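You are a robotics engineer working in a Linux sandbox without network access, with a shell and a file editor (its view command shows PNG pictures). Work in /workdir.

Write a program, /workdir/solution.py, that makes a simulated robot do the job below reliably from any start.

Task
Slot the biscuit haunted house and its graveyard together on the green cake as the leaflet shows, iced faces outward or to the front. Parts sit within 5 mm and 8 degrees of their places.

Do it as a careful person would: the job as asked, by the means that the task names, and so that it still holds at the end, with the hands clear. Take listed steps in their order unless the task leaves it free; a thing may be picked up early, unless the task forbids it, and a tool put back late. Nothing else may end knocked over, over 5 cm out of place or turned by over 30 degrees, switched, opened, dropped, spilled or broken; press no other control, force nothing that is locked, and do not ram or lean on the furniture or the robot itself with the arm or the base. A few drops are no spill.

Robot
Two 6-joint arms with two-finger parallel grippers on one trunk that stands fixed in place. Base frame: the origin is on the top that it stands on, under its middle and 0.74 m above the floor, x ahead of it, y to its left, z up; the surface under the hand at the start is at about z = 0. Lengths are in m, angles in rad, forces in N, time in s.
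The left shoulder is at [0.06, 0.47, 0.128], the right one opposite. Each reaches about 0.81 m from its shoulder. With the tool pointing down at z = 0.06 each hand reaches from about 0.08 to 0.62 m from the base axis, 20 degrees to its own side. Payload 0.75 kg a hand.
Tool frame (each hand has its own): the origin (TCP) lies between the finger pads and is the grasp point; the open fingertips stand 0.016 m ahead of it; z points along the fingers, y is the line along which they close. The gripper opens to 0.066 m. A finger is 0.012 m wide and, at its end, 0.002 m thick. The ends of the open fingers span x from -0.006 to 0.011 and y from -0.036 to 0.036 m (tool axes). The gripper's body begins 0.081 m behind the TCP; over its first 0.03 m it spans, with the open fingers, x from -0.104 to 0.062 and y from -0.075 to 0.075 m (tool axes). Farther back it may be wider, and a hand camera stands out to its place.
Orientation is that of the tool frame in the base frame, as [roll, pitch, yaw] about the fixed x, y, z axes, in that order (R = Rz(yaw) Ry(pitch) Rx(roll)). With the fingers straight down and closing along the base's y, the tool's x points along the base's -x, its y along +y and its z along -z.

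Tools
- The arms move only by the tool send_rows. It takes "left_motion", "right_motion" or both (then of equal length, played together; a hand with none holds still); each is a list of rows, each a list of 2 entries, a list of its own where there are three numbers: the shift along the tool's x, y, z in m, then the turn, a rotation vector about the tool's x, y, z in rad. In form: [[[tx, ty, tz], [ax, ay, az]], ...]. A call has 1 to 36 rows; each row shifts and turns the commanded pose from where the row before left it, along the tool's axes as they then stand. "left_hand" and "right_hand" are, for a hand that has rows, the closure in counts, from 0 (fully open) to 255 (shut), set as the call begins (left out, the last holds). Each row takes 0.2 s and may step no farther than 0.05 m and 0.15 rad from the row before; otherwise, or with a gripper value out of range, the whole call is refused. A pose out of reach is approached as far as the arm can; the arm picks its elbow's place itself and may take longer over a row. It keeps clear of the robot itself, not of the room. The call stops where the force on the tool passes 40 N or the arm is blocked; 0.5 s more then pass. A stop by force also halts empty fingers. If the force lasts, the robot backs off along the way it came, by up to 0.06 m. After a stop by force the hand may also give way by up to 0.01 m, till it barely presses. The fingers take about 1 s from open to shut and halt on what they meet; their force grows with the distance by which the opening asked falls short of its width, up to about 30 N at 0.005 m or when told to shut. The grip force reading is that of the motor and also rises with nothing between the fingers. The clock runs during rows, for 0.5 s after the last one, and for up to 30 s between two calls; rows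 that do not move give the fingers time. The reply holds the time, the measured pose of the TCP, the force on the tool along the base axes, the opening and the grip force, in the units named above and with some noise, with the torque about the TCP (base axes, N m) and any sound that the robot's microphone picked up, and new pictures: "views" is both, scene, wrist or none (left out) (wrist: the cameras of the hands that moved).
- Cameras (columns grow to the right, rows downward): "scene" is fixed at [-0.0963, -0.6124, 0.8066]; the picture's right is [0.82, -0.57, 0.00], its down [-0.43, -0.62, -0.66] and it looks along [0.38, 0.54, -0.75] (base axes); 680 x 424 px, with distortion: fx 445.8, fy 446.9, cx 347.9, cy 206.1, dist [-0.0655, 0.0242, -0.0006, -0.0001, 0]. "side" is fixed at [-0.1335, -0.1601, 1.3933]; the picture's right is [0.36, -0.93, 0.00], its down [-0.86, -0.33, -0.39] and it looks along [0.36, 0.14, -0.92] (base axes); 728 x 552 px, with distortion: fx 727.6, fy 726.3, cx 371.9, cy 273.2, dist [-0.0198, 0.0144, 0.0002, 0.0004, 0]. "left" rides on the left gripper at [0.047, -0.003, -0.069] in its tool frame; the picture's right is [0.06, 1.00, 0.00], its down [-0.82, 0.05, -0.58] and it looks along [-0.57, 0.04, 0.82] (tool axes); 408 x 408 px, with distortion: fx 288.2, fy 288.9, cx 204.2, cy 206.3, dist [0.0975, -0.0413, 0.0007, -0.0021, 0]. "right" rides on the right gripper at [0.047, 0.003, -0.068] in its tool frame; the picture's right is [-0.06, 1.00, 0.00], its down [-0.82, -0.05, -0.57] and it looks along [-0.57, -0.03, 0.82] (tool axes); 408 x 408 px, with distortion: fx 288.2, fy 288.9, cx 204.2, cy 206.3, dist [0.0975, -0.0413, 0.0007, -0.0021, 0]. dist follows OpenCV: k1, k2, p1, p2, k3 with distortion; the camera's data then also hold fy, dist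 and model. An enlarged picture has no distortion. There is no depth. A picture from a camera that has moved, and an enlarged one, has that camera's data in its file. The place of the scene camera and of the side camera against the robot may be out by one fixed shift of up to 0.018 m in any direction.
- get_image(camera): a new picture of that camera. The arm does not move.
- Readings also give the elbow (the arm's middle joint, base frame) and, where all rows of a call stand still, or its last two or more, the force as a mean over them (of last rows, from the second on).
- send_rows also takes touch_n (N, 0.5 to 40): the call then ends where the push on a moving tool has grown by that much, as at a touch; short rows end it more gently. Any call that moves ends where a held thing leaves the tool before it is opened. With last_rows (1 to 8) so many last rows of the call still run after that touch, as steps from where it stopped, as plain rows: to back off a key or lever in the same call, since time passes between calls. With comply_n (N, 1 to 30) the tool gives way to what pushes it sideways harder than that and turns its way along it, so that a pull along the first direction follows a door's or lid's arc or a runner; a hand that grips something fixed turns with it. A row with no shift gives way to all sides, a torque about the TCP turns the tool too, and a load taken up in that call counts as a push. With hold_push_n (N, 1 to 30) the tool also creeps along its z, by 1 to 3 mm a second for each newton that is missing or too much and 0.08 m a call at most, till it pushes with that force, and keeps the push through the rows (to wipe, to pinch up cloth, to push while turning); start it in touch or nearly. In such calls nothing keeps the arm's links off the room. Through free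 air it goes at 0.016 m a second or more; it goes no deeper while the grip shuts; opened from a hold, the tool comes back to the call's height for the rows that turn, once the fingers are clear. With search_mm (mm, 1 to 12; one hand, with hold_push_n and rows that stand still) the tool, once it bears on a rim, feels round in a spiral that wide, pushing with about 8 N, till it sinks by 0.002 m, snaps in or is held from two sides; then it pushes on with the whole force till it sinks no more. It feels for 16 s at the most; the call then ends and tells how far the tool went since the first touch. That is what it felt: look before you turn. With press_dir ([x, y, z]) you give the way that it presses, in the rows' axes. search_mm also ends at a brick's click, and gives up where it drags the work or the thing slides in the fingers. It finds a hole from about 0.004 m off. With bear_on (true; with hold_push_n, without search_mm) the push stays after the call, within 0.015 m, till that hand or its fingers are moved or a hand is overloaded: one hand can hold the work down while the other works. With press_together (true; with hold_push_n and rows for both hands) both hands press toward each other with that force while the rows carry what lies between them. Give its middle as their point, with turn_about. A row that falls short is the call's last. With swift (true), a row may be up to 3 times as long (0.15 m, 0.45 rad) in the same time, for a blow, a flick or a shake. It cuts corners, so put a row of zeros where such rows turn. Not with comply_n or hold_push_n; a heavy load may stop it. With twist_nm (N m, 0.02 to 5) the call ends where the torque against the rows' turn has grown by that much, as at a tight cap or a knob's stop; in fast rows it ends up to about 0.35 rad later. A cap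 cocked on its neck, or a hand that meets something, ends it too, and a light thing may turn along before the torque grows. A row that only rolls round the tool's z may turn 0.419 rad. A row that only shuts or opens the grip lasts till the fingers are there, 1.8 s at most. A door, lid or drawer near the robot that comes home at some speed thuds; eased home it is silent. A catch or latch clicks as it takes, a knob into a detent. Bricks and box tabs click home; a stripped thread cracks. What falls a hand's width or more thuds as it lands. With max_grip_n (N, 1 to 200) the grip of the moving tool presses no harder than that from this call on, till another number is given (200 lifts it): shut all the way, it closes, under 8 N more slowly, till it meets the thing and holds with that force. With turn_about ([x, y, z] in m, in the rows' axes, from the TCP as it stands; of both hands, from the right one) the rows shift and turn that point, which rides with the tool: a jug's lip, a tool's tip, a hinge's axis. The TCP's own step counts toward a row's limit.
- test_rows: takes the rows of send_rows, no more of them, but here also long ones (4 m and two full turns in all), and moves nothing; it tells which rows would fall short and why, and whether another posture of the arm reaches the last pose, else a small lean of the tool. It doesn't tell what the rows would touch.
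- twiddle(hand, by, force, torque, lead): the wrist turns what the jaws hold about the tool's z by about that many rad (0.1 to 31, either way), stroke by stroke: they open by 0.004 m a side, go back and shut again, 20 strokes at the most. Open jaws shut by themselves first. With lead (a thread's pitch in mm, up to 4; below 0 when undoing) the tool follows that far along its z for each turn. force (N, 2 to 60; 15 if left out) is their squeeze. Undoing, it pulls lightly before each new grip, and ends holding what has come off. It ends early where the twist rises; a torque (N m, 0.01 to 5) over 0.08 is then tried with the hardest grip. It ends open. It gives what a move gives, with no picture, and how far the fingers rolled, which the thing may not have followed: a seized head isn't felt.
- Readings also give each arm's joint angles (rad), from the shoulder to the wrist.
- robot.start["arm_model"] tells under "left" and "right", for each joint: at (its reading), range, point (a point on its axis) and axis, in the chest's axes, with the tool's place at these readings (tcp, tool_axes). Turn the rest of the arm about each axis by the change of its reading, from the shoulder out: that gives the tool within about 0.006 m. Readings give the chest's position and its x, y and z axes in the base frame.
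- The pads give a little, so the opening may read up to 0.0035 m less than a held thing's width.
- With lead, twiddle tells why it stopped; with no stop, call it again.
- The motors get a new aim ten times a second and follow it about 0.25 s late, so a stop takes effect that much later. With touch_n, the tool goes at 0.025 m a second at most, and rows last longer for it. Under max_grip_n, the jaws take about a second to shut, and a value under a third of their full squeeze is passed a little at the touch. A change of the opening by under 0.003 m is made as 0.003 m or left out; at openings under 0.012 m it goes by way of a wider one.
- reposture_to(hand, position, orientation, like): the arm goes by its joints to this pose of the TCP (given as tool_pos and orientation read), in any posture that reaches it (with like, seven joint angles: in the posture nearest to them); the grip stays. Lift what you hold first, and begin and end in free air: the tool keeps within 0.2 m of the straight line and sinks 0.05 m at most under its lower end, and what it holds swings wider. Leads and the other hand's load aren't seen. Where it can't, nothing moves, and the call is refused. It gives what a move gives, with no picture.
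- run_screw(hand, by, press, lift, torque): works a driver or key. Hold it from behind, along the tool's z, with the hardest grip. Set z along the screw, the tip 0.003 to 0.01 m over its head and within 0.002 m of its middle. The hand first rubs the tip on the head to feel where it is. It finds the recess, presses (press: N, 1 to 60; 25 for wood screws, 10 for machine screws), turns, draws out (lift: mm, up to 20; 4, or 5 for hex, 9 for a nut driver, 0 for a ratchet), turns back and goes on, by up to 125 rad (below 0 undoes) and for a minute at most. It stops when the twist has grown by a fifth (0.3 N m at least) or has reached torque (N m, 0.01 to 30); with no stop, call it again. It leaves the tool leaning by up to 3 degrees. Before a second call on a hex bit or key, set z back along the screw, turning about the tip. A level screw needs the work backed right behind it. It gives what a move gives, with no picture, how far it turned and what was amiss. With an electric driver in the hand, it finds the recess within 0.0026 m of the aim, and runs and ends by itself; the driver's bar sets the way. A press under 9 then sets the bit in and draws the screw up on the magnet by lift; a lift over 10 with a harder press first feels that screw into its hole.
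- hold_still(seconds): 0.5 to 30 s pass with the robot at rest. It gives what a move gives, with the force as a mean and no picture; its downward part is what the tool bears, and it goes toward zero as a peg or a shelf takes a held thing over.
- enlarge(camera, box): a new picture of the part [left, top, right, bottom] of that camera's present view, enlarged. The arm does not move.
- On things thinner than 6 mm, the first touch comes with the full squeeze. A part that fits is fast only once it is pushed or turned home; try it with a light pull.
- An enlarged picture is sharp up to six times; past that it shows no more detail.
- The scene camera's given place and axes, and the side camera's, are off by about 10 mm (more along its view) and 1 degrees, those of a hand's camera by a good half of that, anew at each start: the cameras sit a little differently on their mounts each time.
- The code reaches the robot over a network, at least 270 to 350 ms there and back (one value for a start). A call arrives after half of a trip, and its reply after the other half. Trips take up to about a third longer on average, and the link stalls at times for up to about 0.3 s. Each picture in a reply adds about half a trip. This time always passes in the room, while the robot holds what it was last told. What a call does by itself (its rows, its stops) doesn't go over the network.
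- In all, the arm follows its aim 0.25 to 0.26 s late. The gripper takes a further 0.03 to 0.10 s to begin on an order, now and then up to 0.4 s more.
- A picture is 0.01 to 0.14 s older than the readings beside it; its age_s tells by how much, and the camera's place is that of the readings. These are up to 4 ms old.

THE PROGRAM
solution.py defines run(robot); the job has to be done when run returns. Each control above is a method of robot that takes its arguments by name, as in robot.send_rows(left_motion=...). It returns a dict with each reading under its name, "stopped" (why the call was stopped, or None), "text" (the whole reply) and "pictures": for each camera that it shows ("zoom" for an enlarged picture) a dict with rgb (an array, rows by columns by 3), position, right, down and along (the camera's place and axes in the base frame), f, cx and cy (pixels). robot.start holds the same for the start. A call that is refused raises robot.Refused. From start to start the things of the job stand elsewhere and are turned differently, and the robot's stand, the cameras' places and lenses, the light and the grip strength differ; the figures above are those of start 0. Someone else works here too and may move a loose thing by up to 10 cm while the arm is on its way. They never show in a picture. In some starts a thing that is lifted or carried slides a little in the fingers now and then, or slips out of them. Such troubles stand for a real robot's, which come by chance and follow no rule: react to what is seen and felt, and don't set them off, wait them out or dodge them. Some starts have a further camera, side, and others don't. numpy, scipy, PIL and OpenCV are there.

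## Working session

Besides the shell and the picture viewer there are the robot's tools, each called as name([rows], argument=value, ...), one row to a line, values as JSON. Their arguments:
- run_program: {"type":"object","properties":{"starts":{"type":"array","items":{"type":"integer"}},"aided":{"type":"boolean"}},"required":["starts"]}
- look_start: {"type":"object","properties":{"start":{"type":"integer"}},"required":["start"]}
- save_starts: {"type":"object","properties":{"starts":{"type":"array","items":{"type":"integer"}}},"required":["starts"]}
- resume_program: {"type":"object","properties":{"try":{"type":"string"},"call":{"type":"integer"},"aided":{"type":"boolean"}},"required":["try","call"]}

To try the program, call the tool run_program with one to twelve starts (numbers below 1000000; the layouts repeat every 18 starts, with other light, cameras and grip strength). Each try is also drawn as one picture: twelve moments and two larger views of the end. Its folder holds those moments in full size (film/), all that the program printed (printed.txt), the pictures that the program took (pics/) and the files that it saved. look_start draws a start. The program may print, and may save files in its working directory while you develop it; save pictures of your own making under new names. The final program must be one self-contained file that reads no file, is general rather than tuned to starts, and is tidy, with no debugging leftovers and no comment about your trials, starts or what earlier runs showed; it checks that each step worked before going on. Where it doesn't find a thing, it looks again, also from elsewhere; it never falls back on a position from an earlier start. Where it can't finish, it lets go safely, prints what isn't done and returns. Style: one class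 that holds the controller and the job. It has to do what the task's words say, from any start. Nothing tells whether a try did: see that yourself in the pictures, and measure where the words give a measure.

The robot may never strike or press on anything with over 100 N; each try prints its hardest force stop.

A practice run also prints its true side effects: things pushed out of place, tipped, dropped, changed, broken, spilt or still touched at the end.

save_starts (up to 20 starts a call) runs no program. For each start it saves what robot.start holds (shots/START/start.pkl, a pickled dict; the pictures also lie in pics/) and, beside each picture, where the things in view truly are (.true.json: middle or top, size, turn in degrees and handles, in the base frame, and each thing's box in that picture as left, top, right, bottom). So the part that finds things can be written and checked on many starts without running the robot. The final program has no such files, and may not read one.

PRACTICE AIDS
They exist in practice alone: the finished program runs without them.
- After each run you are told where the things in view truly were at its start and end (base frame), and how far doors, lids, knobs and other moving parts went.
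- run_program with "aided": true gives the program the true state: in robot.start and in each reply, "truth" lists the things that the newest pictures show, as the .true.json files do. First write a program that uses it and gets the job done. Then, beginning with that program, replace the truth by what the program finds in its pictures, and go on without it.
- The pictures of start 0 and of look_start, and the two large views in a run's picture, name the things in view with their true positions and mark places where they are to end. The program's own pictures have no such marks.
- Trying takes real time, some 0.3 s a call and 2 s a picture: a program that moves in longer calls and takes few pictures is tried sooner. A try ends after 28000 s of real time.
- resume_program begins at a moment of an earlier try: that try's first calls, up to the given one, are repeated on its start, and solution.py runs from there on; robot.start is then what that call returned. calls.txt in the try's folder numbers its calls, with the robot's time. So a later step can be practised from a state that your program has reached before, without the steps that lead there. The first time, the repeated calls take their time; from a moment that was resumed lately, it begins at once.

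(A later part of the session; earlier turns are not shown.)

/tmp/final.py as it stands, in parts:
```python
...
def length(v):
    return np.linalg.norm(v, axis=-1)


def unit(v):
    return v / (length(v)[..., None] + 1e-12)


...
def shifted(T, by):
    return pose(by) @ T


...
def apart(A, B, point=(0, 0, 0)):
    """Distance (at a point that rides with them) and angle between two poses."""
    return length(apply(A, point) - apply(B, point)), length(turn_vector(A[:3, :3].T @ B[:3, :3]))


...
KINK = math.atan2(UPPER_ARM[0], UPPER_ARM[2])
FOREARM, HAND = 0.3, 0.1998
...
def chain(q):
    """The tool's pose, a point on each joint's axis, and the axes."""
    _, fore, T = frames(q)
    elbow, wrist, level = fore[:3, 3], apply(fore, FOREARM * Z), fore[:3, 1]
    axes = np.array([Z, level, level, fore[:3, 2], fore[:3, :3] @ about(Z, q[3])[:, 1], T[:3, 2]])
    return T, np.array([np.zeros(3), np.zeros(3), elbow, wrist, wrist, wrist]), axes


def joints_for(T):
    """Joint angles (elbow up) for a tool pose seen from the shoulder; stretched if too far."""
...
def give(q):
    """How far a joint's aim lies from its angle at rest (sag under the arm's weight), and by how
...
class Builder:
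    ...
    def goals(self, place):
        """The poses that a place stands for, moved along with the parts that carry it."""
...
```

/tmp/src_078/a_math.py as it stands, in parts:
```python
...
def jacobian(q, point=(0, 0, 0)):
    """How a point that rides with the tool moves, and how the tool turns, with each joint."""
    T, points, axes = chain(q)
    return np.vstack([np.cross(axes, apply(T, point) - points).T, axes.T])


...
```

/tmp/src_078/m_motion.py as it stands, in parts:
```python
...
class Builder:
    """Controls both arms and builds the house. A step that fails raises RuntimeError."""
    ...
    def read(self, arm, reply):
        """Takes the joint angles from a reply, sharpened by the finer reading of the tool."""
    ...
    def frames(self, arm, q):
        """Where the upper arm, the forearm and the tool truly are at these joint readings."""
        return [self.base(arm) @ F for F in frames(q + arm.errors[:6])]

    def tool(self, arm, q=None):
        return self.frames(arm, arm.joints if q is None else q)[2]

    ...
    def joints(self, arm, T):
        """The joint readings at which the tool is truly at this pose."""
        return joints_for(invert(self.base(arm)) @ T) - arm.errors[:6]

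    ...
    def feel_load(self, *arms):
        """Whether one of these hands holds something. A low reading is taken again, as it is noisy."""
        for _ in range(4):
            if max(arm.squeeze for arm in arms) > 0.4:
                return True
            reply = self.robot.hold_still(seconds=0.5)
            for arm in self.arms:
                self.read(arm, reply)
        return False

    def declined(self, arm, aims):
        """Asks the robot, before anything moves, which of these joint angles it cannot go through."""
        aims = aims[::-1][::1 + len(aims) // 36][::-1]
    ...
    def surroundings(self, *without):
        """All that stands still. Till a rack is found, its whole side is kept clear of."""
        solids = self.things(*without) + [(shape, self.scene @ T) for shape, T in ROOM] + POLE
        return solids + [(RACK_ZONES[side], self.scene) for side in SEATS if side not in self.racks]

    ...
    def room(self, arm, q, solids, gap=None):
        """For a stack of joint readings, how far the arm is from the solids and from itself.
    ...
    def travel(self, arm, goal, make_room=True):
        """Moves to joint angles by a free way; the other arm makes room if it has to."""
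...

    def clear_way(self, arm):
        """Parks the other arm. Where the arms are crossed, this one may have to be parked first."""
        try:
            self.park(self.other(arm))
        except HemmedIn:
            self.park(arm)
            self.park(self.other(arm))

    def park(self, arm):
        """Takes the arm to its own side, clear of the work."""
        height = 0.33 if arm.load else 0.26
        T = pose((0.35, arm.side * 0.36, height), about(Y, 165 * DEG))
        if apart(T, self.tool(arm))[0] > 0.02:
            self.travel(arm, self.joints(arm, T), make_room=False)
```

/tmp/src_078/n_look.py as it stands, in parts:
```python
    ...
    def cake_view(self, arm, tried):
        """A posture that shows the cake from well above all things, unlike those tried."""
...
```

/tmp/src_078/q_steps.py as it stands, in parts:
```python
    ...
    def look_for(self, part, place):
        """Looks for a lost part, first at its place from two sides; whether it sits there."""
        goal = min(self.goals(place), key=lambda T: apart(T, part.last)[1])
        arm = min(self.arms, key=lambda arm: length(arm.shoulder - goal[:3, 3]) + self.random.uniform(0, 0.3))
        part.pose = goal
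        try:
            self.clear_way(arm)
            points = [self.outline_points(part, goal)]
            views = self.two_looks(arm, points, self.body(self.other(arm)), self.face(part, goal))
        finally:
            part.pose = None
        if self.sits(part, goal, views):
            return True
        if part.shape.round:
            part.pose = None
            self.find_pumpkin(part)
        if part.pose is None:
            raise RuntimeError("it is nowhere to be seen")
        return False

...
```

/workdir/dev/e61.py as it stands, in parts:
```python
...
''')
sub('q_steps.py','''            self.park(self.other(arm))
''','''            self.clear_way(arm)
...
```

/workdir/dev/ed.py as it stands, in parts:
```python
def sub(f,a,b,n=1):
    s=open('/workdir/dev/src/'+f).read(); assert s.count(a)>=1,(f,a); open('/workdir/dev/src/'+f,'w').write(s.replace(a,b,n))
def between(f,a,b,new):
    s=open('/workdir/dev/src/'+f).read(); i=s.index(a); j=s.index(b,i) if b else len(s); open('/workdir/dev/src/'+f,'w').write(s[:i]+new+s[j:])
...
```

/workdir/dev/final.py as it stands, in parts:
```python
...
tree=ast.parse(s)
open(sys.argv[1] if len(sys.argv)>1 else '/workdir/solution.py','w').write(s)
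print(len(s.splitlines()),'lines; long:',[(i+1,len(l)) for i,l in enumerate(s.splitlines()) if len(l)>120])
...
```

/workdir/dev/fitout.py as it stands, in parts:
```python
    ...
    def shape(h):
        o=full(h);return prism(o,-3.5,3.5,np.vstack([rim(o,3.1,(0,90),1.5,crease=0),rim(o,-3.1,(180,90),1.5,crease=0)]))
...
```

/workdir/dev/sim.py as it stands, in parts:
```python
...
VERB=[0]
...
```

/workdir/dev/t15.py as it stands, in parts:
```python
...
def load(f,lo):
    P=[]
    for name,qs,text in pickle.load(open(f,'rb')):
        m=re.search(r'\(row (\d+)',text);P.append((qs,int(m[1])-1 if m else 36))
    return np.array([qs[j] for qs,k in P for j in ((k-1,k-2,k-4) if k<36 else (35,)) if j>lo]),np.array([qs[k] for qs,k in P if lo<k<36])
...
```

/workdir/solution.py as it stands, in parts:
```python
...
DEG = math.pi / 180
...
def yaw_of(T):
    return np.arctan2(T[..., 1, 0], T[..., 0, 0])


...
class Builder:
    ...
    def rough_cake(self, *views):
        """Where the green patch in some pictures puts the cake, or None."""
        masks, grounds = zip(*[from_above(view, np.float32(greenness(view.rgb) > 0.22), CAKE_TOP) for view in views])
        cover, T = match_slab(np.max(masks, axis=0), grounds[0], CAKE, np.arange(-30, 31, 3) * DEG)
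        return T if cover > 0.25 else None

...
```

```bash
cd /workdir/dev; cat > t62.py <<'EOF'
from sim import *
VERB[0]=1
st=pickle.load(open('/workdir/shots/936013/start.pkl','rb'))
b=Builder(Record(start=st,Refused=KeyError))
print({k:st[k] for k in st if 'joint' in k or 'tool_pos' in k or 'orient' in k})
b.cake=b.rough_cake(*map(make_view,st['pictures'].values())); print('cake',None if b.cake is None else (b.cake[:3,3],yaw_of(b.cake)/DEG))
b.scene=b.cake
def follow(arm,path,**k):
    print(len(path),'joints',np.array(path)[::max(1,len(path)//8)].round(2)); arm.joints=np.array(path[-1])
b.follow=follow
for arm in b.arms:
    print(arm.name,arm.joints.round(2),b.tool(arm)[:3,3].round(3),'room',b.room(arm,arm.joints[None],b.surroundings()))
    b.park(arm)
EOF
timeout 60 python t62.py; grep -n "def surroundings" -A16 src/m_motion.py; grep -n "def things" -A14 src/m_motion.py; ls -l --time-style=full-iso ../runs/078_*/printed.txt ../runs/078_*/solution.py | awk '{print $7,$9}' | cut -c1-8,19-
```

```text
{'left_tool_pos': [0.3231, 0.3725, 0.2971], 'left_orientation': [3.138, -0.007, -3.141], 'left_joint angles': [0.354, -0.232, 0.0, 1.59, 0.0, 1.792, 0.354], 'right_tool_pos': [0.2906, 0.0123, 0.1934], 'right_orientation': [-3.094, -0.023, -3.14], 'right_joint angles': [1.124, 0.941, 0.0, 0.159, 0.002, 2.094, 1.122]}
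cake (array([0.37, 0.19, 0.02]), np.float64(3.0))
left [-0.35 -0.23  1.59 -0.    1.79 -0.35] [0.32 0.37 0.3 ] room [0.02]
    travel left [[350, 360, 260]]
6 joints [[-0.36 -0.24  1.6   0.01  1.77 -0.36]
 [-0.37 -0.25  1.64  0.02  1.71 -0.37]
 [-0.39 -0.27  1.7   0.06  1.6  -0.4 ]
 [-0.42 -0.3   1.76  0.09  1.49 -0.42]
 [-0.43 -0.31  1.8   0.1   1.43 -0.43]
 [-0.43 -0.32  1.82  0.11  1.4  -0.44]]
right [1.12 0.94 0.16 0.   2.09 1.12] [0.29 0.01 0.19] room [0.]
    travel right [[350, -360, 260]]
37 joints [[ 1.12  0.93  0.17  0.    2.09  1.12]
 [ 1.1   0.89  0.22 -0.    2.07  1.1 ]
 [ 1.04  0.79  0.35 -0.01  2.01  1.04]
 [ 0.95  0.63  0.57 -0.03  1.92  0.95]
 [ 0.83  0.4   0.87 -0.05  1.8   0.83]
 [ 0.69  0.16  1.19 -0.07  1.67  0.7 ]
 [ 0.58 -0.05  1.47 -0.09  1.55  0.58]
 [ 0.5  -0.2   1.66 -0.1   1.47  0.5 ]
 [ 0.45 -0.28  1.77 -0.11  1.42  0.46]
 [ 0.43 -0.32  1.82 -0.11  1.4   0.44]]
187:    def surroundings(self, *without):
188-        """All that stands still. Till a rack is found, its whole side is kept clear of."""
189-        solids = self.things(*without) + [(shape, self.scene @ T) for shape, T in ROOM] + POLE
190-        return solids + [(RACK_ZONES[side], self.scene) for side in SEATS if side not in self.racks]
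191-
192-    def body(self, arm, q=None, gap=None):
193-        """The solids of an arm, now or at these joint readings."""
194-        upper, fore, tool = self.frames(arm, arm.joints if q is None else q)
195-        return ([(b, upper) for b in UPPER_BLOCKS] + [(b, fore) for b in FOREARM_BLOCKS]
196-                + hand_solids(tool, arm.gap if gap is None else gap))
197-
198-    def loaded_body(self, arm):
199-        return self.body(arm) + ([(arm.load.shape, self.where(arm.load))] if arm.load else [])
200-
201-    def base_room(self, arm, q, balls):
202-        """How far the hand is from the arm's base, which the robot guards by the joints' readings.
203-        Round a posture that it has declined, the room counts as smaller."""
181:    def things(self, *without):
182-        """The solids of the job that no hand holds."""
183-        solids = [(CAKE, self.cake)] + [(RACK, T) for T in self.racks.values()]
184-        return solids + [(part.shape, part.pose) for part in self.parts if part.pose is not None
185-                         and not self.holder(part) and not any(part is other for other in without)]
186-
187-    def surroundings(self, *without):
188-        """All that stands still. Till a rack is found, its whole side is kept clear of."""
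189-        solids = self.things(*without) + [(shape, self.scene @ T) for shape, T in ROOM] + POLE
190-        return solids + [(RACK_ZONES[side], self.scene) for side in SEATS if side not in self.racks]
191-
192-    def body(self, arm, q=None, gap=None):
193-        """The solids of an arm, now or at these joint readings."""
194-        upper, fore, tool = self.frames(arm, arm.joints if q is None else q)
195-        return ([(b, upper) for b in UPPER_BLOCKS] + [(b, fore) for b in FOREARM_BLOCKS]
04:40:04 ../runs/078_start756011/printed.txt
04:05:17 ../runs/078_start756011/solution.py
04:43:17 ../runs/078_start774011/printed.txt
04:04:29 ../runs/078_start774011/solution.py
04:44:35 ../runs/078_start792014/printed.txt
04:04:51 ../runs/078_start792014/solution.py
04:43:22 ../runs/078_start810002/printed.txt
04:04:52 ../runs/078_start810002/solution.py
04:41:40 ../runs/078_start828004/printed.txt
04:04:29 ../runs/078_start828004/solution.py
04:42:11 ../runs/078_start846006/printed.txt
04:04:26 ../runs/078_start846006/solution.py
04:43:12 ../runs/078_start864008/printed.txt
04:04:51 ../runs/078_start864008/solution.py
04:45:31 ../runs/078_start882012/printed.txt
04:04:29 ../runs/078_start882012/solution.py
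04:41:10 ../runs/078_start900000/printed.txt
04:05:17 ../runs/078_start900000/solution.py
04:44:32 ../runs/078_start918003/printed.txt
04:05:15 ../runs/078_start918003/solution.py
04:05:45 ../runs/078_start936013/printed.txt
04:05:18 ../runs/078_start936013/solution.py
04:48:55 ../runs/078_start954017/printed.txt
04:04:53 ../runs/078_start954017/solution.py
```

```bash
cd /workdir/dev; grep -n "def joints_for" -A26 src/*.py | cut -d- -f3-; grep -n "LIMITS\|def spare_travel" -A1 src/[a-e]*.py | head; grep -n "def give" -A12 src/*.py | cut -d- -f3-; cat > t63.py <<'EOF'
from sim import *
import glob
st=pickle.load(open('/workdir/shots/936013/start.pkl','rb'))
b=Builder(Record(start=st,Refused=KeyError)); R=b.right
print(R.joints, b.joints(R,b.tool(R)), R.aim, st['arm_model']['right']['range'], R.signs)
for e in (0,.1,.2,.3,.4):
    q=R.joints.copy(); q[2]=e; print(e,np.linalg.det(jacobian(q)))
for f in sorted(glob.glob('/workdir/shots/*/start.pkl')):
    s=pickle.load(open(f,'rb')); print(f.split('/')[-2],s['left_joint angles'][3],s['right_joint angles'][3],s['right_tool_pos'],end=' | ')
EOF
python t63.py
```

```text
src/a_math.py:139:def joints_for(T):
    """Joint angles (elbow up) for a tool pose seen from the shoulder; stretched if too far."""
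    x, y, z = np.moveaxis(T[..., :3, 3] - HAND * T[..., :3, 2], -1, 0)
    upper = length(UPPER_ARM)
    c = np.clip((x * x + y * y + z * z - upper ** 2 - FOREARM ** 2) / (2 * upper * FOREARM), -1, 1)
    waist, bend = np.arctan2(y, x), np.arccos(c)
    lean = np.arctan2(np.hypot(x, y), z) - np.arctan2(FOREARM * np.sin(bend), upper + FOREARM * c)
    R = about(Y, -lean - bend) @ about(Z, -waist) @ T[..., :3, :3]
    return np.stack([waist, lean - KINK, bend + KINK, np.arctan2(R[..., 1, 2], R[..., 0, 2]),
                     np.arccos(np.clip(R[..., 2, 2], -1, 1)), np.arctan2(R[..., 2, 1], -R[..., 2, 0])], -1)


def jacobian(q, point=(0, 0, 0)):
    """How a point that rides with the tool moves, and how the tool turns, with each joint."""
    T, points, axes = chain(q)
    return np.vstack([np.cross(axes, apply(T, point) - points).T, axes.T])


def spare_travel(q):
    """How far the joint that is nearest to its limit can still go."""
    return np.minimum(q - JOINT_LOW, JOINT_HIGH - q).min(axis=-1)


def rows_through(joints):
    """The rows of tool motion that lead from the first of some joint angles through the others."""
    poses = frames(np.array(joints))[2]
    return [untwist(step).round(7).reshape(2, 3).tolist() for step in invert(poses[:-1]) @ poses[1:]]
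src/a_math.py:157:def spare_travel(q):
src/a_math.py-158-    """How far the joint that is nearest to its limit can still go."""
src/a_math.py:174:def give(q):
    """How far a joint's aim lies from its angle at rest (sag under the arm's weight), and by how
    much more when it just moves (friction), rad."""
    T, points, axes = chain(q)
    masses = ((0.8, 2, 0.65 * points[2]), (0.75, 3, 0.4 * points[2] + 0.6 * points[3]),
              (0.9, 6, points[3] + 0.1 * T[:3, 2] - 0.015 * T[:3, 0]))
    torque = np.zeros(6)
    for mass, carried_by, centre in masses:
        lever, a = centre - points[:carried_by], axes[:carried_by]
        torque[:carried_by] += 9.81 * mass * (a[:, 1] * lever[:, 0] - a[:, 0] * lever[:, 1])
    sag = np.array([0.0, -2.0, -0.7, -7.0, -12.0, -20.0]) * torque
    friction = np.array([3.0, 4.5 + 1.7 * abs(torque[1]), 4.5, 3.0, 4.0, 3.0])
    return 1e-3 * sag, 1e-3 * friction
[1.12 0.94 0.16 0.   2.09 1.12] [1.12 0.9  0.23 0.   2.06 1.12] [1.12 0.92 0.16 0.   2.09 1.12] [[-3.05433, 3.05433], [-1.81514, 1.22173], [0.0, 0.0], [0.03491, 3.10669], [-3.05433, 3.05433], [-1.8326, 2.19911], [-3.05433, 3.05433]] [1. 1. 1. 1. 1. 1.]
0 0.008044174729823566
0.1 0.004083456673034139
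0.2 -0.00017695592914221116
0.3 -0.004632999379424145
0.4 -0.009172784154538313
0 1.468 1.189 [0.3342, -0.1181, 0.2155] | 1 1.454 0.965 [0.344, -0.0822, 0.214] | 10 1.353 0.941 [0.3451, -0.0796, 0.2146] | 11 1.318 0.473 [0.2889, -0.0284, 0.2596] | 12 1.424 1.025 [0.2847, -0.0543, 0.2143] | 13 1.789 1.73 [0.3958, -0.4698, 0.2044] | 14 1.52 1.73 [0.3956, -0.4696, 0.2042] | 15 1.475 1.728 [0.3959, -0.4701, 0.2046] | 16 1.593 0.44 [0.2899, 0.0035, 0.2135] | 17 1.326 1.222 [0.3318, -0.1228, 0.2149] | 2 1.475 0.461 [0.2903, 0.0026, 0.2129] | 3 1.433 1.004 [0.2785, -0.0814, 0.259] | 4 1.258 0.932 [0.3454, -0.0775, 0.2143] | 5 1.344 1.031 [0.3418, -0.0919, 0.2152] | 6 1.372 0.894 [0.3464, -0.0729, 0.2142] | 7 1.227 1.251 [0.33, -0.1289, 0.2153] | 8 1.819 1.73 [0.396, -0.4702, 0.2038] | 9 1.33 1.108 [0.334, -0.118, 0.2366] | 936013 1.59 0.159 [0.2906, 0.0123, 0.1934] | 
```

```bash
cd /workdir/dev; cat > e62.py <<'EOF'
from ed import *
sub('m_motion.py','''    def clear_way(self, arm):
''','''    def bend_elbow(self, arm):
        """Bends an elbow that is about straight, by the joints; rows might fold it the wrong way."""
        if arm.joints[2] > KINK + 0.15:
            return
        T = self.tool(arm)
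        q = self.joints(arm, shifted(T, 0.03 * (Z + unit(arm.shoulder - T[:3, 3]))))
        T = shifted(chain(q)[0], arm.shoulder)
        self.read(arm, self.robot.reposture_to(
            hand=arm.name, position=T[:3, 3].tolist(), like=np.insert(q * arm.signs, 2, 0).tolist(),
            orientation=Rotation.from_matrix(T[:3, :3]).as_euler("xyz").tolist()))
        arm.aim = arm.joints + give(arm.joints)[0]
        if arm.joints[2] < KINK + 0.15:
            raise RuntimeError(f"the {arm.name} elbow does not bend")

    def clear_way(self, arm):
''')
sub('n_look.py','''        for arm in self.arms:
            self.park(arm)
        for arm in self.arms:
            tried, seen''','''        for arm in self.arms:
            self.bend_elbow(arm)
        for arm in self.arms:
            self.park(arm)
        for arm in self.arms:
            tried, seen''')
sub('q_steps.py','''        goal = min(self.goals(place), key=lambda T: apart(T, part.last)[1])
''','''        goal = min(self.goals(place), key=lambda T: apart(T, part.last)[1])
        if not part.shape.round and length((part.last - goal)[:2, 3]) > 0.06:
            raise RuntimeError("it has come to lie away from its place")
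''')
EOF
PYTHONPATH=. python e62.py; python final.py; cd ..; cp solution.py /tmp/final_079.py; grep -n "\.last" solution.py; tail -12 solution.py; grep -n "def above" -A8 solution.py
python - <<'EOF'
s=open('/workdir/solution.py').read()
a='''            self.bend_elbow(arm)
        for arm in self.arms:
            self.park(arm)
'''
assert a in s
s=s.replace(a,a+'''        if self.robot.start["right_joint angles"][3] < 0.17:
            print(self.right.joints, self.tool(self.right)[:3, 3], self.right.aim)
            self.travel(self.right, self.cake_view(self.right, []))
            self.park(self.right)
            print(self.right.joints, self.tool(self.right)[:3, 3], self.right.aim)
            raise RuntimeError("short test over")
''')
open('/workdir/solution.py','w').write(s)
EOF
for n in 06 07; do for b in $(ls runs | grep "^$n" | cut -c1-3 | sort -u); do c=$(ls -d runs/${b}_* | wc -l); s=$(stat -c %Y runs/${b}_*/solution.py | sort -n | head -1); e=$(stat -c %Y runs/${b}_*/printed.txt | sort -n | tail -1); echo -n "$b n=$c $(( (e-s)/60 ))min; "; done; done
```

```text
2044 lines; long: []
1487:        for view in self.sweep(likely + [np.r_[part.last[:2, 3], 25 * MM]]):
1724:                part.last, part.pose = part.pose, None
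1849:            part.last, part.pose = goal, None
1865:        goal = min(self.goals(place), key=lambda T: apart(T, part.last)[1])
1866:        if not part.shape.round and length((part.last - goal)[:2, 3]) > 0.06:
1903:        part.last, part.pose = part.pose, None
1947:                arm.load.last, arm.load.pose, arm.load = self.where(arm.load), None, None
2011:        pumpkin.last = self.racks["right"] @ pose(RACK.middle)
            for place in LEAFLET:
                if not self.fill(place):
                    break
        except self.troubles as trouble:
            print(f"cannot begin: {trouble}")
        self.free_hands()
        undone = [part.kind for part in self.parts if not part.place]
        print("Not in place: " + ", ".join(undone) if undone else "The house and its graveyard are built.")


def run(robot):
    Builder(robot).build()
1516:    def above(self, arm, place, goal, lift):
1517-        """A part's pose on its way down. Till shortly before it engages, a side wall is skewed
1518-        toward the arm and shifted inward, so that both its ends come down between the gables."""
1519-        skew = place.skew * (lift > place.mouth + 6 * MM)
1520-        inward = pose(-45 * MM * math.sin(skew) * Z)
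1521-        return shifted(goal @ inward @ spin(Y, -arm.side * skew) @ place.release, lift * Z)
1522-
1523-    def taking_cost(self, arm, part, grips, cost):
1524-        T, out = part.pose @ grips, way_out(part.shape, grips)
060 n=2 35min; 061 n=12 74min; 062 n=2 5min; 063 n=12 56min; 064 n=12 46min; 065 n=1 27min; 066 n=1 0min; 067 n=1 0min; 068 n=1 0min; 069 n=1 0min; 070 n=12 38min; 071 n=1 9min; 072 n=1 0min; 073 n=1 0min; 074 n=1 0min; 075 n=1 8min; 076 n=6 8min; 077 n=12 41min; 078 n=12 44min; 
```

run_program(starts=[936013])

```text
start 936013: the program ran to its end; ended at 26 s after 11 calls; force stops 0; side effects: none; picture: runs/080_start936013/film.png
truly, at the start (base frame, m): gingerbread house front middle [0.435, 0.523, 0.078], turned -83.0 degrees; gingerbread side wall middle [0.278, 0.566, 0.047], turned -83.0 degrees; gingerbread side wall middle [0.294, 0.443, 0.047], turned -83.0 degrees; split tree biscuit middle [0.353, 0.573, 0.057], turned -83.0 degrees; pointed tree biscuit middle [0.368, 0.454, 0.055], turned -83.0 degrees; ghost biscuit middle [0.228, 0.405, 0.041], turned -83.0 degrees; gravestone biscuit middle [0.205, 0.591, 0.035], turned -83.0 degrees; gravestone biscuit middle [0.212, 0.53, 0.035], turned -83.0 degrees; gravestone biscuit middle [0.22, 0.468, 0.035], turned -83.0 degrees; plain gingerbread gable middle [0.45, -0.17, 0.078], turned -90.0 degrees; bat biscuit middle [0.285, -0.17, 0.041], turned -90.0 degrees; roof biscuit middle [0.34, -0.17, 0.053], turned -90.0 degrees; roof biscuit middle [0.395, -0.17, 0.053], turned -90.0 degrees; sugar pumpkin middle [0.332, -0.349, 0.023], turned -36.0 degrees; fence biscuit middle [0.23, -0.085, 0.032], turned -90.0 degrees; fence biscuit middle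 [0.23, -0.178, 0.032], turned -90.0 degrees
truly, at the end (base frame, m): gingerbread house front middle [0.435, 0.523, 0.078], turned -83.0 degrees; gingerbread side wall middle [0.278, 0.566, 0.047], turned -83.0 degrees; gingerbread side wall middle [0.294, 0.443, 0.047], turned -83.0 degrees; split tree biscuit middle [0.353, 0.573, 0.057], turned -83.0 degrees; pointed tree biscuit middle [0.368, 0.454, 0.055], turned -83.0 degrees; ghost biscuit middle [0.228, 0.405, 0.041], turned -83.0 degrees; gravestone biscuit middle [0.205, 0.591, 0.035], turned -83.0 degrees; gravestone biscuit middle [0.212, 0.53, 0.035], turned -83.0 degrees; gravestone biscuit middle [0.22, 0.468, 0.035], turned -83.0 degrees; plain gingerbread gable middle [0.45, -0.17, 0.078], turned -90.0 degrees; bat biscuit middle [0.285, -0.17, 0.041], turned -90.0 degrees; roof biscuit middle [0.34, -0.17, 0.053], turned -90.0 degrees; roof biscuit middle [0.395, -0.17, 0.053], turned -90.0 degrees; sugar pumpkin middle [0.332, -0.349, 0.023], turned -36.0 degrees; fence biscuit middle [0.23, -0.085, 0.032], turned -90.0 degrees; fence biscuit middle [0.23, -0.178, 0.032], turned -90.0 degrees
preparing: the right elbow does not bend
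cannot begin: the right elbow does not bend
clearing the right hand: the right arm stopped: stopped in row 36 (right hand): the arm was blocked; the commanded pose is now the measured one
clearing the right hand: the right arm stopped: stopped in row 35 (right hand): the arm was blocked; the commanded pose is now the measured one
clearing the right hand: the right arm stopped: out of reach
Not in place: house front, split tree, pointed tree, side wall, side wall, gravestone, gravestone, gravestone, ghost, plain gable, roof, roof, bat, fence, fence, pumpkin
```

```bash
cd /workdir; cp /tmp/final_079.py solution.py
```

```text
(no output)
```

View /workdir/runs/078_start828004/film.png

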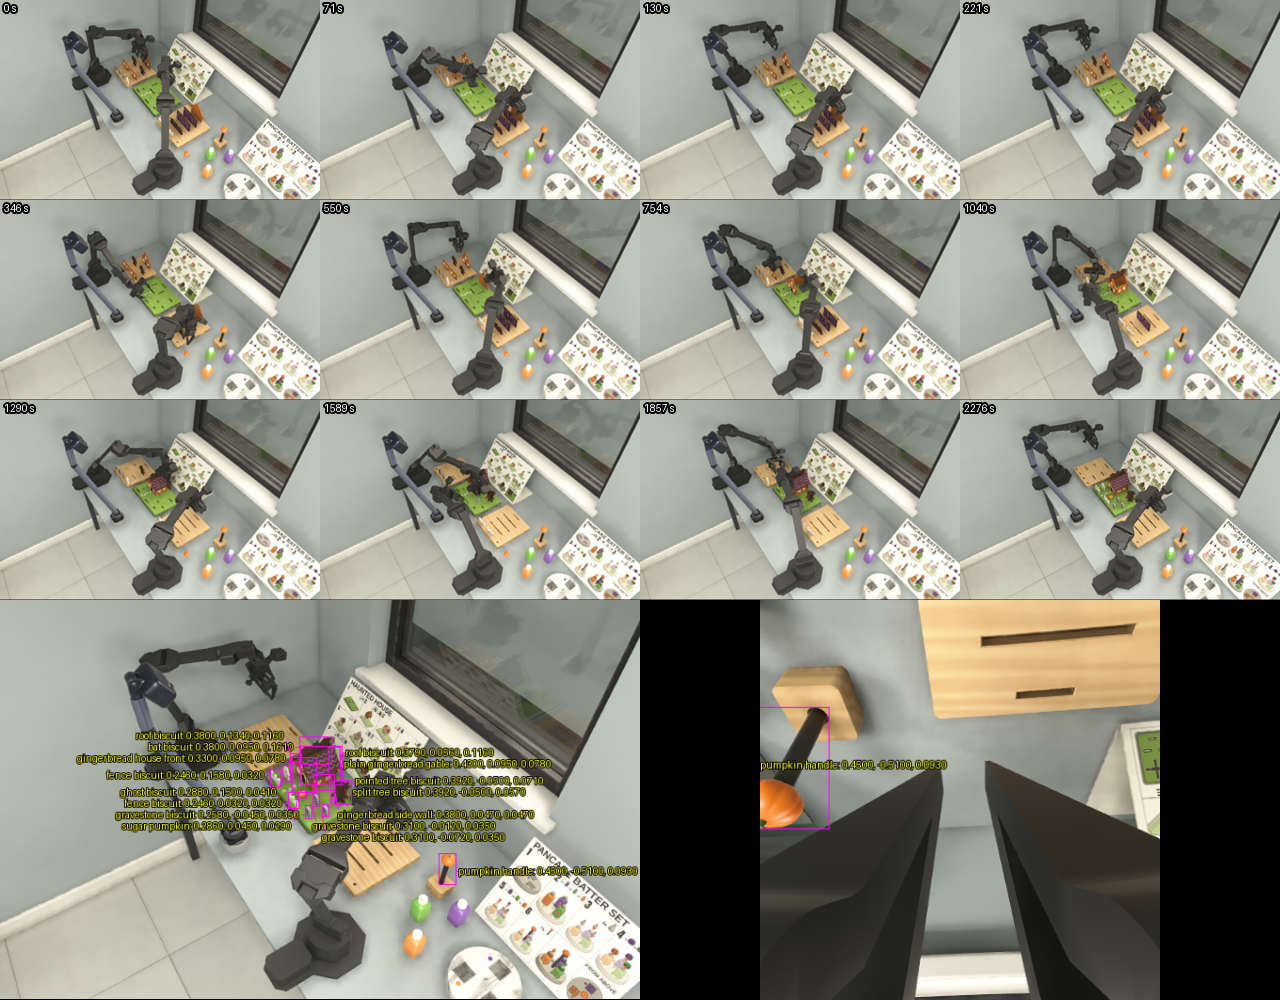

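```bash
cd /workdir; cat runs/080_start936013/calls.txt; python - <<'EOF'
s=open('/tmp/final_079.py').read()
a='''        self.read(arm, self.robot.reposture_to(
            hand=arm.name, position=T[:3, 3].tolist(), like=np.insert(q * arm.signs, 2, 0).tolist(),
            orientation=Rotation.from_matrix(T[:3, :3]).as_euler("xyz").tolist()))
'''
assert a in s
s=s.replace(a,'''        print("from", arm.joints.round(3), "to", q.round(3), T[:3, 3].round(3))
        reply = self.robot.reposture_to(
            hand=arm.name, position=T[:3, 3].tolist(), like=np.insert(q * arm.signs, 2, 0).tolist(),
            orientation=Rotation.from_matrix(T[:3, :3]).as_euler("xyz").tolist())
        self.read(arm, reply)
        print(reply["text"][:200], reply["right_joint angles"], reply["right_tool_pos"])
        if arm.joints[2] < KINK + 0.15:
            q = arm.joints + np.array([0, -0.55, 0.9, 0, -0.35, 0])
            T = shifted(chain(q)[0], arm.shoulder)
            print("far", q.round(3), T[:3, 3].round(3))
            reply = self.robot.reposture_to(
                hand=arm.name, position=T[:3, 3].tolist(), like=np.insert(q * arm.signs, 2, 0).tolist(),
                orientation=Rotation.from_matrix(T[:3, :3]).as_euler("xyz").tolist())
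            self.read(arm, reply)
            print(reply["text"][:200], reply["right_joint angles"], reply["right_tool_pos"])
''')
a='''            self.bend_elbow(arm)
        for arm in self.arms:
            self.park(arm)
'''
s=s.replace(a,a+'''        if self.robot.start["right_joint angles"][3] < 0.17:
            print(self.right.joints, self.tool(self.right)[:3, 3], self.right.aim)
            raise RuntimeError("short test over")
''')
open('/workdir/solution.py','w').write(s)
EOF
```

```text
1 1.6 s reposture_to
2 2.8 s reposture_to
3 4.1 s reposture_to
4 4.4 s test_rows
5 7.0 s send_rows
6 7.3 s test_rows
7 15.8 s send_rows
8 16.1 s test_rows
9 24.5 s send_rows
10 24.9 s test_rows
11 25.9 s send_rows
```

run_program(starts=[936013])

```text
start 936013: the program ran to its end; ended at 29 s after 12 calls; force stops 0; side effects: none; picture: runs/081_start936013/film.png
truly, at the start (base frame, m): gingerbread house front middle [0.435, 0.523, 0.078], turned -83.0 degrees; gingerbread side wall middle [0.278, 0.566, 0.047], turned -83.0 degrees; gingerbread side wall middle [0.294, 0.443, 0.047], turned -83.0 degrees; split tree biscuit middle [0.353, 0.573, 0.057], turned -83.0 degrees; pointed tree biscuit middle [0.368, 0.454, 0.055], turned -83.0 degrees; ghost biscuit middle [0.228, 0.405, 0.041], turned -83.0 degrees; gravestone biscuit middle [0.205, 0.591, 0.035], turned -83.0 degrees; gravestone biscuit middle [0.212, 0.53, 0.035], turned -83.0 degrees; gravestone biscuit middle [0.22, 0.468, 0.035], turned -83.0 degrees; plain gingerbread gable middle [0.45, -0.17, 0.078], turned -90.0 degrees; bat biscuit middle [0.285, -0.17, 0.041], turned -90.0 degrees; roof biscuit middle [0.34, -0.17, 0.053], turned -90.0 degrees; roof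 biscuit middle [0.395, -0.17, 0.053], turned -90.0 degrees; sugar pumpkin middle [0.332, -0.349, 0.023], turned -36.0 degrees; fence biscuit middle [0.23, -0.085, 0.032], turned -90.0 degrees; fence biscuit middle [0.23, -0.178, 0.032], turned -90.0 degrees
truly, at the end (base frame, m): gingerbread house front middle [0.435, 0.523, 0.078], turned -83.0 degrees; gingerbread side wall middle [0.278, 0.566, 0.047], turned -83.0 degrees; gingerbread side wall middle [0.294, 0.443, 0.047], turned -83.0 degrees; split tree biscuit middle [0.353, 0.573, 0.057], turned -83.0 degrees; pointed tree biscuit middle [0.368, 0.454, 0.055], turned -83.0 degrees; ghost biscuit middle [0.228, 0.405, 0.041], turned -83.0 degrees; gravestone biscuit middle [0.205, 0.591, 0.035], turned -83.0 degrees; gravestone biscuit middle [0.212, 0.53, 0.035], turned -83.0 degrees; gravestone biscuit middle [0.22, 0.468, 0.035], turned -83.0 degrees; plain gingerbread gable middle [0.45, -0.17, 0.078], turned -90.0 degrees; bat biscuit middle [0.285, -0.17, 0.041], turned -90.0 degrees; roof biscuit middle [0.34, -0.17, 0.053], turned -90.0 degrees; roof biscuit middle [0.395, -0.17, 0.053], turned -90.0 degrees; sugar pumpkin middle [0.332, -0.349, 0.023], turned -36.0 degrees; fence biscuit middle [0.23, -0.085, 0.032], turned -90.0 degrees; fence biscuit middle [0.23, -0.178, 0.032], turned -90.0 degrees

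left_ft_torque: [0.13, 0.23, 0.01]
left_finger_gap: 0.0661
left_grasp_force: 0.0
 [1.124, 0.965, 0.0, 0.035, 0.002, 2.21, 1.122] [0.2844, -0.0015, 0.213]
far [1.123e+00 4.140e-01 9.350e-01 1.000e-03 1.860e+00 1.123e+00] [ 0.256 -0.06   0.245]
time: 3.0
left_tool_pos: [0.323, 0.3726, 0.2969]
left_orientation: [3.138, -0.009, -3.141]
left_force: [3.2, -1.5, 3.4]
left_ft_torque: [0.1, 0.2, 0.03]
left_finger_gap: 0.0661
left_grasp_force: 0.1
l [1.124, 0.963, 0.0, 0.035, 0.002, 2.21, 1.122] [0.2844, -0.0016, 0.2134]
preparing: the right elbow does not bend
from [1.123e+00 9.630e-01 3.500e-02 1.000e-03 2.210e+00 1.123e+00] to [1.123e+00 6.010e-01 6.430e-01 1.000e-03 1.964e+00 1.122e+00] [ 0.272 -0.028  0.239]
time: 4.5
left_tool_pos: [0.323, 0.3726, 0.2969]
left_orientation: [3.138, -0.009, -3.141]
left_force: [1.8, -1.1, 2.6]
left_ft_torque: [0.06, 0.16, 0.02]
left_finger_gap: 0.0661
left_grasp_force: 0.0 [1.124, 0.963, 0.0, 0.033, 0.002, 2.21, 1.122] [0.2842, -0.0019, 0.2141]
far [1.123e+00 4.130e-01 9.330e-01 1.000e-03 1.861e+00 1.122e+00] [ 0.256 -0.06   0.246]
time: 5.8
left_tool_pos: [0.323, 0.3726, 0.2968]
left_orientation: [3.138, -0.009, -3.141]
left_force: [2.8, -1.0, 2.3]
left_ft_torque: [0.11, 0.17, 0.01]
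left_finger_gap: 0.0661
left_grasp_force: 0.1 [1.124, 0.963, 0.0, 0.031, 0.002, 2.21, 1.122] [0.2841, -0.002, 0.2146]
from [1.123e+00 9.630e-01 3.100e-02 2.000e-03 2.211e+00 1.122e+00] to [1.123e+00 5.980e-01 6.440e-01 1.000e-03 1.963e+00 1.122e+00] [ 0.271 -0.028  0.24 ]
time: 7.4
left_tool_pos: [0.3229, 0.3726, 0.2967]
left_orientation: [3.138, -0.009, -3.141]
left_force: [1.7, -0.1, 2.4]
left_ft_torque: [0.14, 0.13, 0.02]
left_finger_gap: 0.0661
left_grasp_force: 0. [1.124, 0.962, 0.0, 0.03, 0.002, 2.211, 1.122] [0.2842, -0.0017, 0.2153]
far [1.124e+00 4.120e-01 9.300e-01 1.000e-03 1.861e+00 1.122e+00] [ 0.256 -0.06   0.248]
time: 8.7
left_tool_pos: [0.3229, 0.3726, 0.2967]
left_orientation: [3.138, -0.009, -3.141]
left_force: [2.2, -1.3, 2.7]
left_ft_torque: [0.1, 0.12, 0.02]
left_finger_gap: 0.0661
left_grasp_force: 0.1 [1.124, 0.962, 0.0, 0.03, 0.002, 2.211, 1.122] [0.2842, -0.0018, 0.2157]
cannot begin: the right elbow does not bend
clearing the right hand: the right arm stopped: stopped in row 36 (right hand): the arm was blocked; the commanded pose is now the measured one
Not in place: house front, split tree, pointed tree, side wall, side wall, gravestone, gravestone, gravestone, ghost, plain gable, roof, roof, bat, fence, fence, pumpkin
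```

```bash
cd /workdir; cp /tmp/final_078.py solution.py
```

```text
(no output)
```

```bash
cd /workdir/dev; cat > e63.py <<'EOF'
from ed import *
between('m_motion.py','    def bend_elbow','    def clear_way','''    def bend_elbow(self, arm):
        """An elbow that is past straight would fold the wrong way, so it is stretched and bent anew."""
        for stretch in (0.01, 0.02, 0.03, 0.045):
            if arm.joints[2] > KINK + 0.03:
                return
            T = frames(arm.aim)[2]
            outward = unit(T[:3, 3] - HAND * T[:3, 2])
            ways = np.diff([0, stretch, stretch, stretch, 0, -0.01, -0.02, -0.02])
            rows = [[(way * outward @ T[:3, :3]).tolist(), [0, 0, 0]] for way in ways]
            reply = self.robot.send_rows(**{arm.name + "_motion": rows})
            self.read(arm, reply)
            self.note("elbow", stretch, arm.joints, reply["stopped"])
            arm.aim = arm.joints if reply["stopped"] else joints_for(shifted(T, -0.02 * outward))
        if arm.joints[2] < KINK + 0.03:
            raise RuntimeError(f"the {arm.name} elbow does not bend")

''')
EOF
PYTHONPATH=. python e63.py; python final.py; cd ..; cp solution.py /tmp/final_082.py
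python - <<'EOF'
s=open('/workdir/solution.py').read()
a='''            arm.aim = arm.joints if reply["stopped"] else joints_for('''
s=s.replace(a,'''            print(stretch, reply["right_joint angles"], reply["right_tool_pos"], reply["stopped"], reply["text"][-160:].replace("\\n"," "))
'''+a)
a='''            self.bend_elbow(arm)
        for arm in self.arms:
            self.park(arm)
'''
assert a in s
s=s.replace(a,a+'''        if self.robot.start["right_joint angles"][3] < 0.17:
            print(self.right.joints, self.tool(self.right)[:3, 3], self.right.aim)
            raise RuntimeError("short test over")
''')
open('/workdir/solution.py','w').write(s)
EOF
```

```text
2045 lines; long: []
```

run_program(starts=[936013])

```text
start 936013: the program ran to its end; ended at 18 s after 17 calls; force stops 0; side effects: none; picture: runs/082_start936013/film.png
truly, at the start (base frame, m): gingerbread house front middle [0.435, 0.523, 0.078], turned -83.0 degrees; gingerbread side wall middle [0.278, 0.566, 0.047], turned -83.0 degrees; gingerbread side wall middle [0.294, 0.443, 0.047], turned -83.0 degrees; split tree biscuit middle [0.353, 0.573, 0.057], turned -83.0 degrees; pointed tree biscuit middle [0.368, 0.454, 0.055], turned -83.0 degrees; ghost biscuit middle [0.228, 0.405, 0.041], turned -83.0 degrees; gravestone biscuit middle [0.205, 0.591, 0.035], turned -83.0 degrees; gravestone biscuit middle [0.212, 0.53, 0.035], turned -83.0 degrees; gravestone biscuit middle [0.22, 0.468, 0.035], turned -83.0 degrees; plain gingerbread gable middle [0.45, -0.17, 0.078], turned -90.0 degrees; bat biscuit middle [0.285, -0.17, 0.041], turned -90.0 degrees; roof biscuit middle [0.34, -0.17, 0.053], turned -90.0 degrees; roof biscuit middle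 [0.395, -0.17, 0.053], turned -90.0 degrees; sugar pumpkin middle [0.332, -0.349, 0.023], turned -36.0 degrees; fence biscuit middle [0.23, -0.085, 0.032], turned -90.0 degrees; fence biscuit middle [0.23, -0.178, 0.032], turned -90.0 degrees
truly, at the end (base frame, m): gingerbread house front middle [0.435, 0.523, 0.078], turned -83.0 degrees; gingerbread side wall middle [0.278, 0.566, 0.047], turned -83.0 degrees; gingerbread side wall middle [0.294, 0.443, 0.047], turned -83.0 degrees; split tree biscuit middle [0.353, 0.573, 0.057], turned -83.0 degrees; pointed tree biscuit middle [0.368, 0.454, 0.055], turned -83.0 degrees; ghost biscuit middle [0.228, 0.405, 0.041], turned -83.0 degrees; gravestone biscuit middle [0.205, 0.591, 0.035], turned -83.0 degrees; gravestone biscuit middle [0.212, 0.53, 0.035], turned -83.0 degrees; gravestone biscuit middle [0.22, 0.468, 0.035], turned -83.0 degrees; plain gingerbread gable middle [0.45, -0.17, 0.078], turned -90.0 degrees; bat biscuit middle [0.285, -0.17, 0.041], turned -90.0 degrees; roof biscuit middle [0.34, -0.17, 0.053], turned -90.0 degrees; roof biscuit middle [0.395, -0.17, 0.053], turned -90.0 degrees; sugar pumpkin middle [0.332, -0.349, 0.023], turned -36.0 degrees; fence biscuit middle [0.23, -0.085, 0.032], turned -90.0 degrees; fence biscuit middle [0.23, -0.178, 0.032], turned -90.0 degrees
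24, 0.944, 0.0, 0.155, 0.002, 2.098, 1.122] [0.2908, 0.012, 0.1924] None nts allow a turn about the tool's z of: [1.92, -4.189] chest position: [-0.0001, 0.0002, 0.1279] chest axes: [[1.0, 0.0, 0.0], [0.0, 1.0, 0.0], [0.0, 0.0, 1.0]]
preparing: the right elbow does not bend
0.01 [1.124, 0.944, 0.0, 0.155, 0.002, 2.098, 1.122] [0.2908, 0.0119, 0.1923] None nts allow a turn about the tool's z of: [1.92, -4.189] chest position: [-0.0001, 0.0002, 0.1279] chest axes: [[1.0, 0.0, 0.0], [0.0, 1.0, 0.0], [0.0, 0.0, 1.0]]
0.02 [1.124, 0.932, 0.0, 0.173, 0.002, 2.084, 1.122] [0.291, 0.0125, 0.1946] None nts allow a turn about the tool's z of: [1.92, -4.189] chest position: [-0.0001, 0.0002, 0.1279] chest axes: [[1.0, 0.0, 0.0], [0.0, 1.0, 0.0], [0.0, 0.0, 1.0]]
0.03 [1.124, 0.913, 0.0, 0.199, 0.002, 2.072, 1.122] [0.2908, 0.0121, 0.1973] None nts allow a turn about the tool's z of: [1.92, -4.189] chest position: [-0.0001, 0.0002, 0.1279] chest axes: [[1.0, 0.0, 0.0], [0.0, 1.0, 0.0], [0.0, 0.0, 1.0]]
0.045 [1.124, 0.913, 0.0, 0.197, 0.002, 2.072, 1.122] [0.2908, 0.0121, 0.1975] None nts allow a turn about the tool's z of: [1.92, -4.189] chest position: [-0.0001, 0.0002, 0.1279] chest axes: [[1.0, 0.0, 0.0], [0.0, 1.0, 0.0], [0.0, 0.0, 1.0]]
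0.01 [1.124, 0.915, 0.0, 0.197, 0.002, 2.073, 1.122] [0.2908, 0.0121, 0.1976] None nts allow a turn about the tool's z of: [1.92, -4.189] chest position: [-0.0001, 0.0002, 0.1279] chest axes: [[1.0, 0.0, 0.0], [0.0, 1.0, 0.0], [0.0, 0.0, 1.0]]
0.02 [1.124, 0.915, 0.0, 0.195, 0.002, 2.073, 1.122] [0.2909, 0.0122, 0.1977] None nts allow a turn about the tool's z of: [1.92, -4.189] chest position: [-0.0001, 0.0002, 0.1279] chest axes: [[1.0, 0.0, 0.0], [0.0, 1.0, 0.0], [0.0, 0.0, 1.0]]
0.03 [1.124, 0.915, 0.0, 0.195, 0.002, 2.073, 1.122] [0.2909, 0.0122, 0.1978] None nts allow a turn about the tool's z of: [1.92, -4.189] chest position: [-0.0001, 0.0002, 0.1279] chest axes: [[1.0, 0.0, 0.0], [0.0, 1.0, 0.0], [0.0, 0.0, 1.0]]
0.045 [1.124, 0.915, 0.0, 0.194, 0.002, 2.073, 1.122] [0.2909, 0.0122, 0.1978] None nts allow a turn about the tool's z of: [1.92, -4.189] chest position: [-0.0001, 0.0002, 0.1279] chest axes: [[1.0, 0.0, 0.0], [0.0, 1.0, 0.0], [0.0, 0.0, 1.0]]
cannot begin: the right elbow does not bend
clearing the right hand: the right arm cannot reach there
Not in place: house front, split tree, pointed tree, side wall, side wall, gravestone, gravestone, gravestone, ghost, plain gable, roof, roof, bat, fence, fence, pumpkin
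```

```bash
cd /workdir; cp /tmp/final_078.py solution.py; cut -c1-230 runs/082_start936013/printed.txt | head -20
```

```text
0.01 [1.124, 0.944, 0.0, 0.152, 0.002, 2.098, 1.122] [0.2908, 0.012, 0.1927] None nts allow a turn about the tool's z of: [1.92, -4.189] chest position: [-0.0001, 0.0002, 0.1279] chest axes: [[1.0, 0.0, 0.0], [0.0, 1.0, 0.0], [0.0
0.02 [1.124, 0.944, 0.0, 0.154, 0.002, 2.098, 1.122] [0.2908, 0.012, 0.1926] None nts allow a turn about the tool's z of: [1.92, -4.189] chest position: [-0.0001, 0.0002, 0.1279] chest axes: [[1.0, 0.0, 0.0], [0.0, 1.0, 0.0], [0.0
0.03 [1.124, 0.944, 0.0, 0.154, 0.002, 2.098, 1.122] [0.2908, 0.012, 0.1925] None nts allow a turn about the tool's z of: [1.92, -4.189] chest position: [-0.0001, 0.0002, 0.1279] chest axes: [[1.0, 0.0, 0.0], [0.0, 1.0, 0.0], [0.0
0.045 [1.124, 0.944, 0.0, 0.155, 0.002, 2.098, 1.122] [0.2908, 0.012, 0.1924] None nts allow a turn about the tool's z of: [1.92, -4.189] chest position: [-0.0001, 0.0002, 0.1279] chest axes: [[1.0, 0.0, 0.0], [0.0, 1.0, 0.0], [0.
preparing: the right elbow does not bend
0.01 [1.124, 0.944, 0.0, 0.155, 0.002, 2.098, 1.122] [0.2908, 0.0119, 0.1923] None nts allow a turn about the tool's z of: [1.92, -4.189] chest position: [-0.0001, 0.0002, 0.1279] chest axes: [[1.0, 0.0, 0.0], [0.0, 1.0, 0.0], [0.
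0.02 [1.124, 0.932, 0.0, 0.173, 0.002, 2.084, 1.122] [0.291, 0.0125, 0.1946] None nts allow a turn about the tool's z of: [1.92, -4.189] chest position: [-0.0001, 0.0002, 0.1279] chest axes: [[1.0, 0.0, 0.0], [0.0, 1.0, 0.0], [0.0
0.03 [1.124, 0.913, 0.0, 0.199, 0.002, 2.072, 1.122] [0.2908, 0.0121, 0.1973] None nts allow a turn about the tool's z of: [1.92, -4.189] chest position: [-0.0001, 0.0002, 0.1279] chest axes: [[1.0, 0.0, 0.0], [0.0, 1.0, 0.0], [0.
0.045 [1.124, 0.913, 0.0, 0.197, 0.002, 2.072, 1.122] [0.2908, 0.0121, 0.1975] None nts allow a turn about the tool's z of: [1.92, -4.189] chest position: [-0.0001, 0.0002, 0.1279] chest axes: [[1.0, 0.0, 0.0], [0.0, 1.0, 0.0], [0
0.01 [1.124, 0.915, 0.0, 0.197, 0.002, 2.073, 1.122] [0.2908, 0.0121, 0.1976] None nts allow a turn about the tool's z of: [1.92, -4.189] chest position: [-0.0001, 0.0002, 0.1279] chest axes: [[1.0, 0.0, 0.0], [0.0, 1.0, 0.0], [0.
0.02 [1.124, 0.915, 0.0, 0.195, 0.002, 2.073, 1.122] [0.2909, 0.0122, 0.1977] None nts allow a turn about the tool's z of: [1.92, -4.189] chest position: [-0.0001, 0.0002, 0.1279] chest axes: [[1.0, 0.0, 0.0], [0.0, 1.0, 0.0], [0.
0.03 [1.124, 0.915, 0.0, 0.195, 0.002, 2.073, 1.122] [0.2909, 0.0122, 0.1978] None nts allow a turn about the tool's z of: [1.92, -4.189] chest position: [-0.0001, 0.0002, 0.1279] chest axes: [[1.0, 0.0, 0.0], [0.0, 1.0, 0.0], [0.
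0.045 [1.124, 0.915, 0.0, 0.194, 0.002, 2.073, 1.122] [0.2909, 0.0122, 0.1978] None nts allow a turn about the tool's z of: [1.92, -4.189] chest position: [-0.0001, 0.0002, 0.1279] chest axes: [[1.0, 0.0, 0.0], [0.0, 1.0, 0.0], [0
cannot begin: the right elbow does not bend
clearing the right hand: the right arm cannot reach there
Not in place: house front, split tree, pointed tree, side wall, side wall, gravestone, gravestone, gravestone, ghost, plain gable, roof, roof, bat, fence, fence, pumpkin
```

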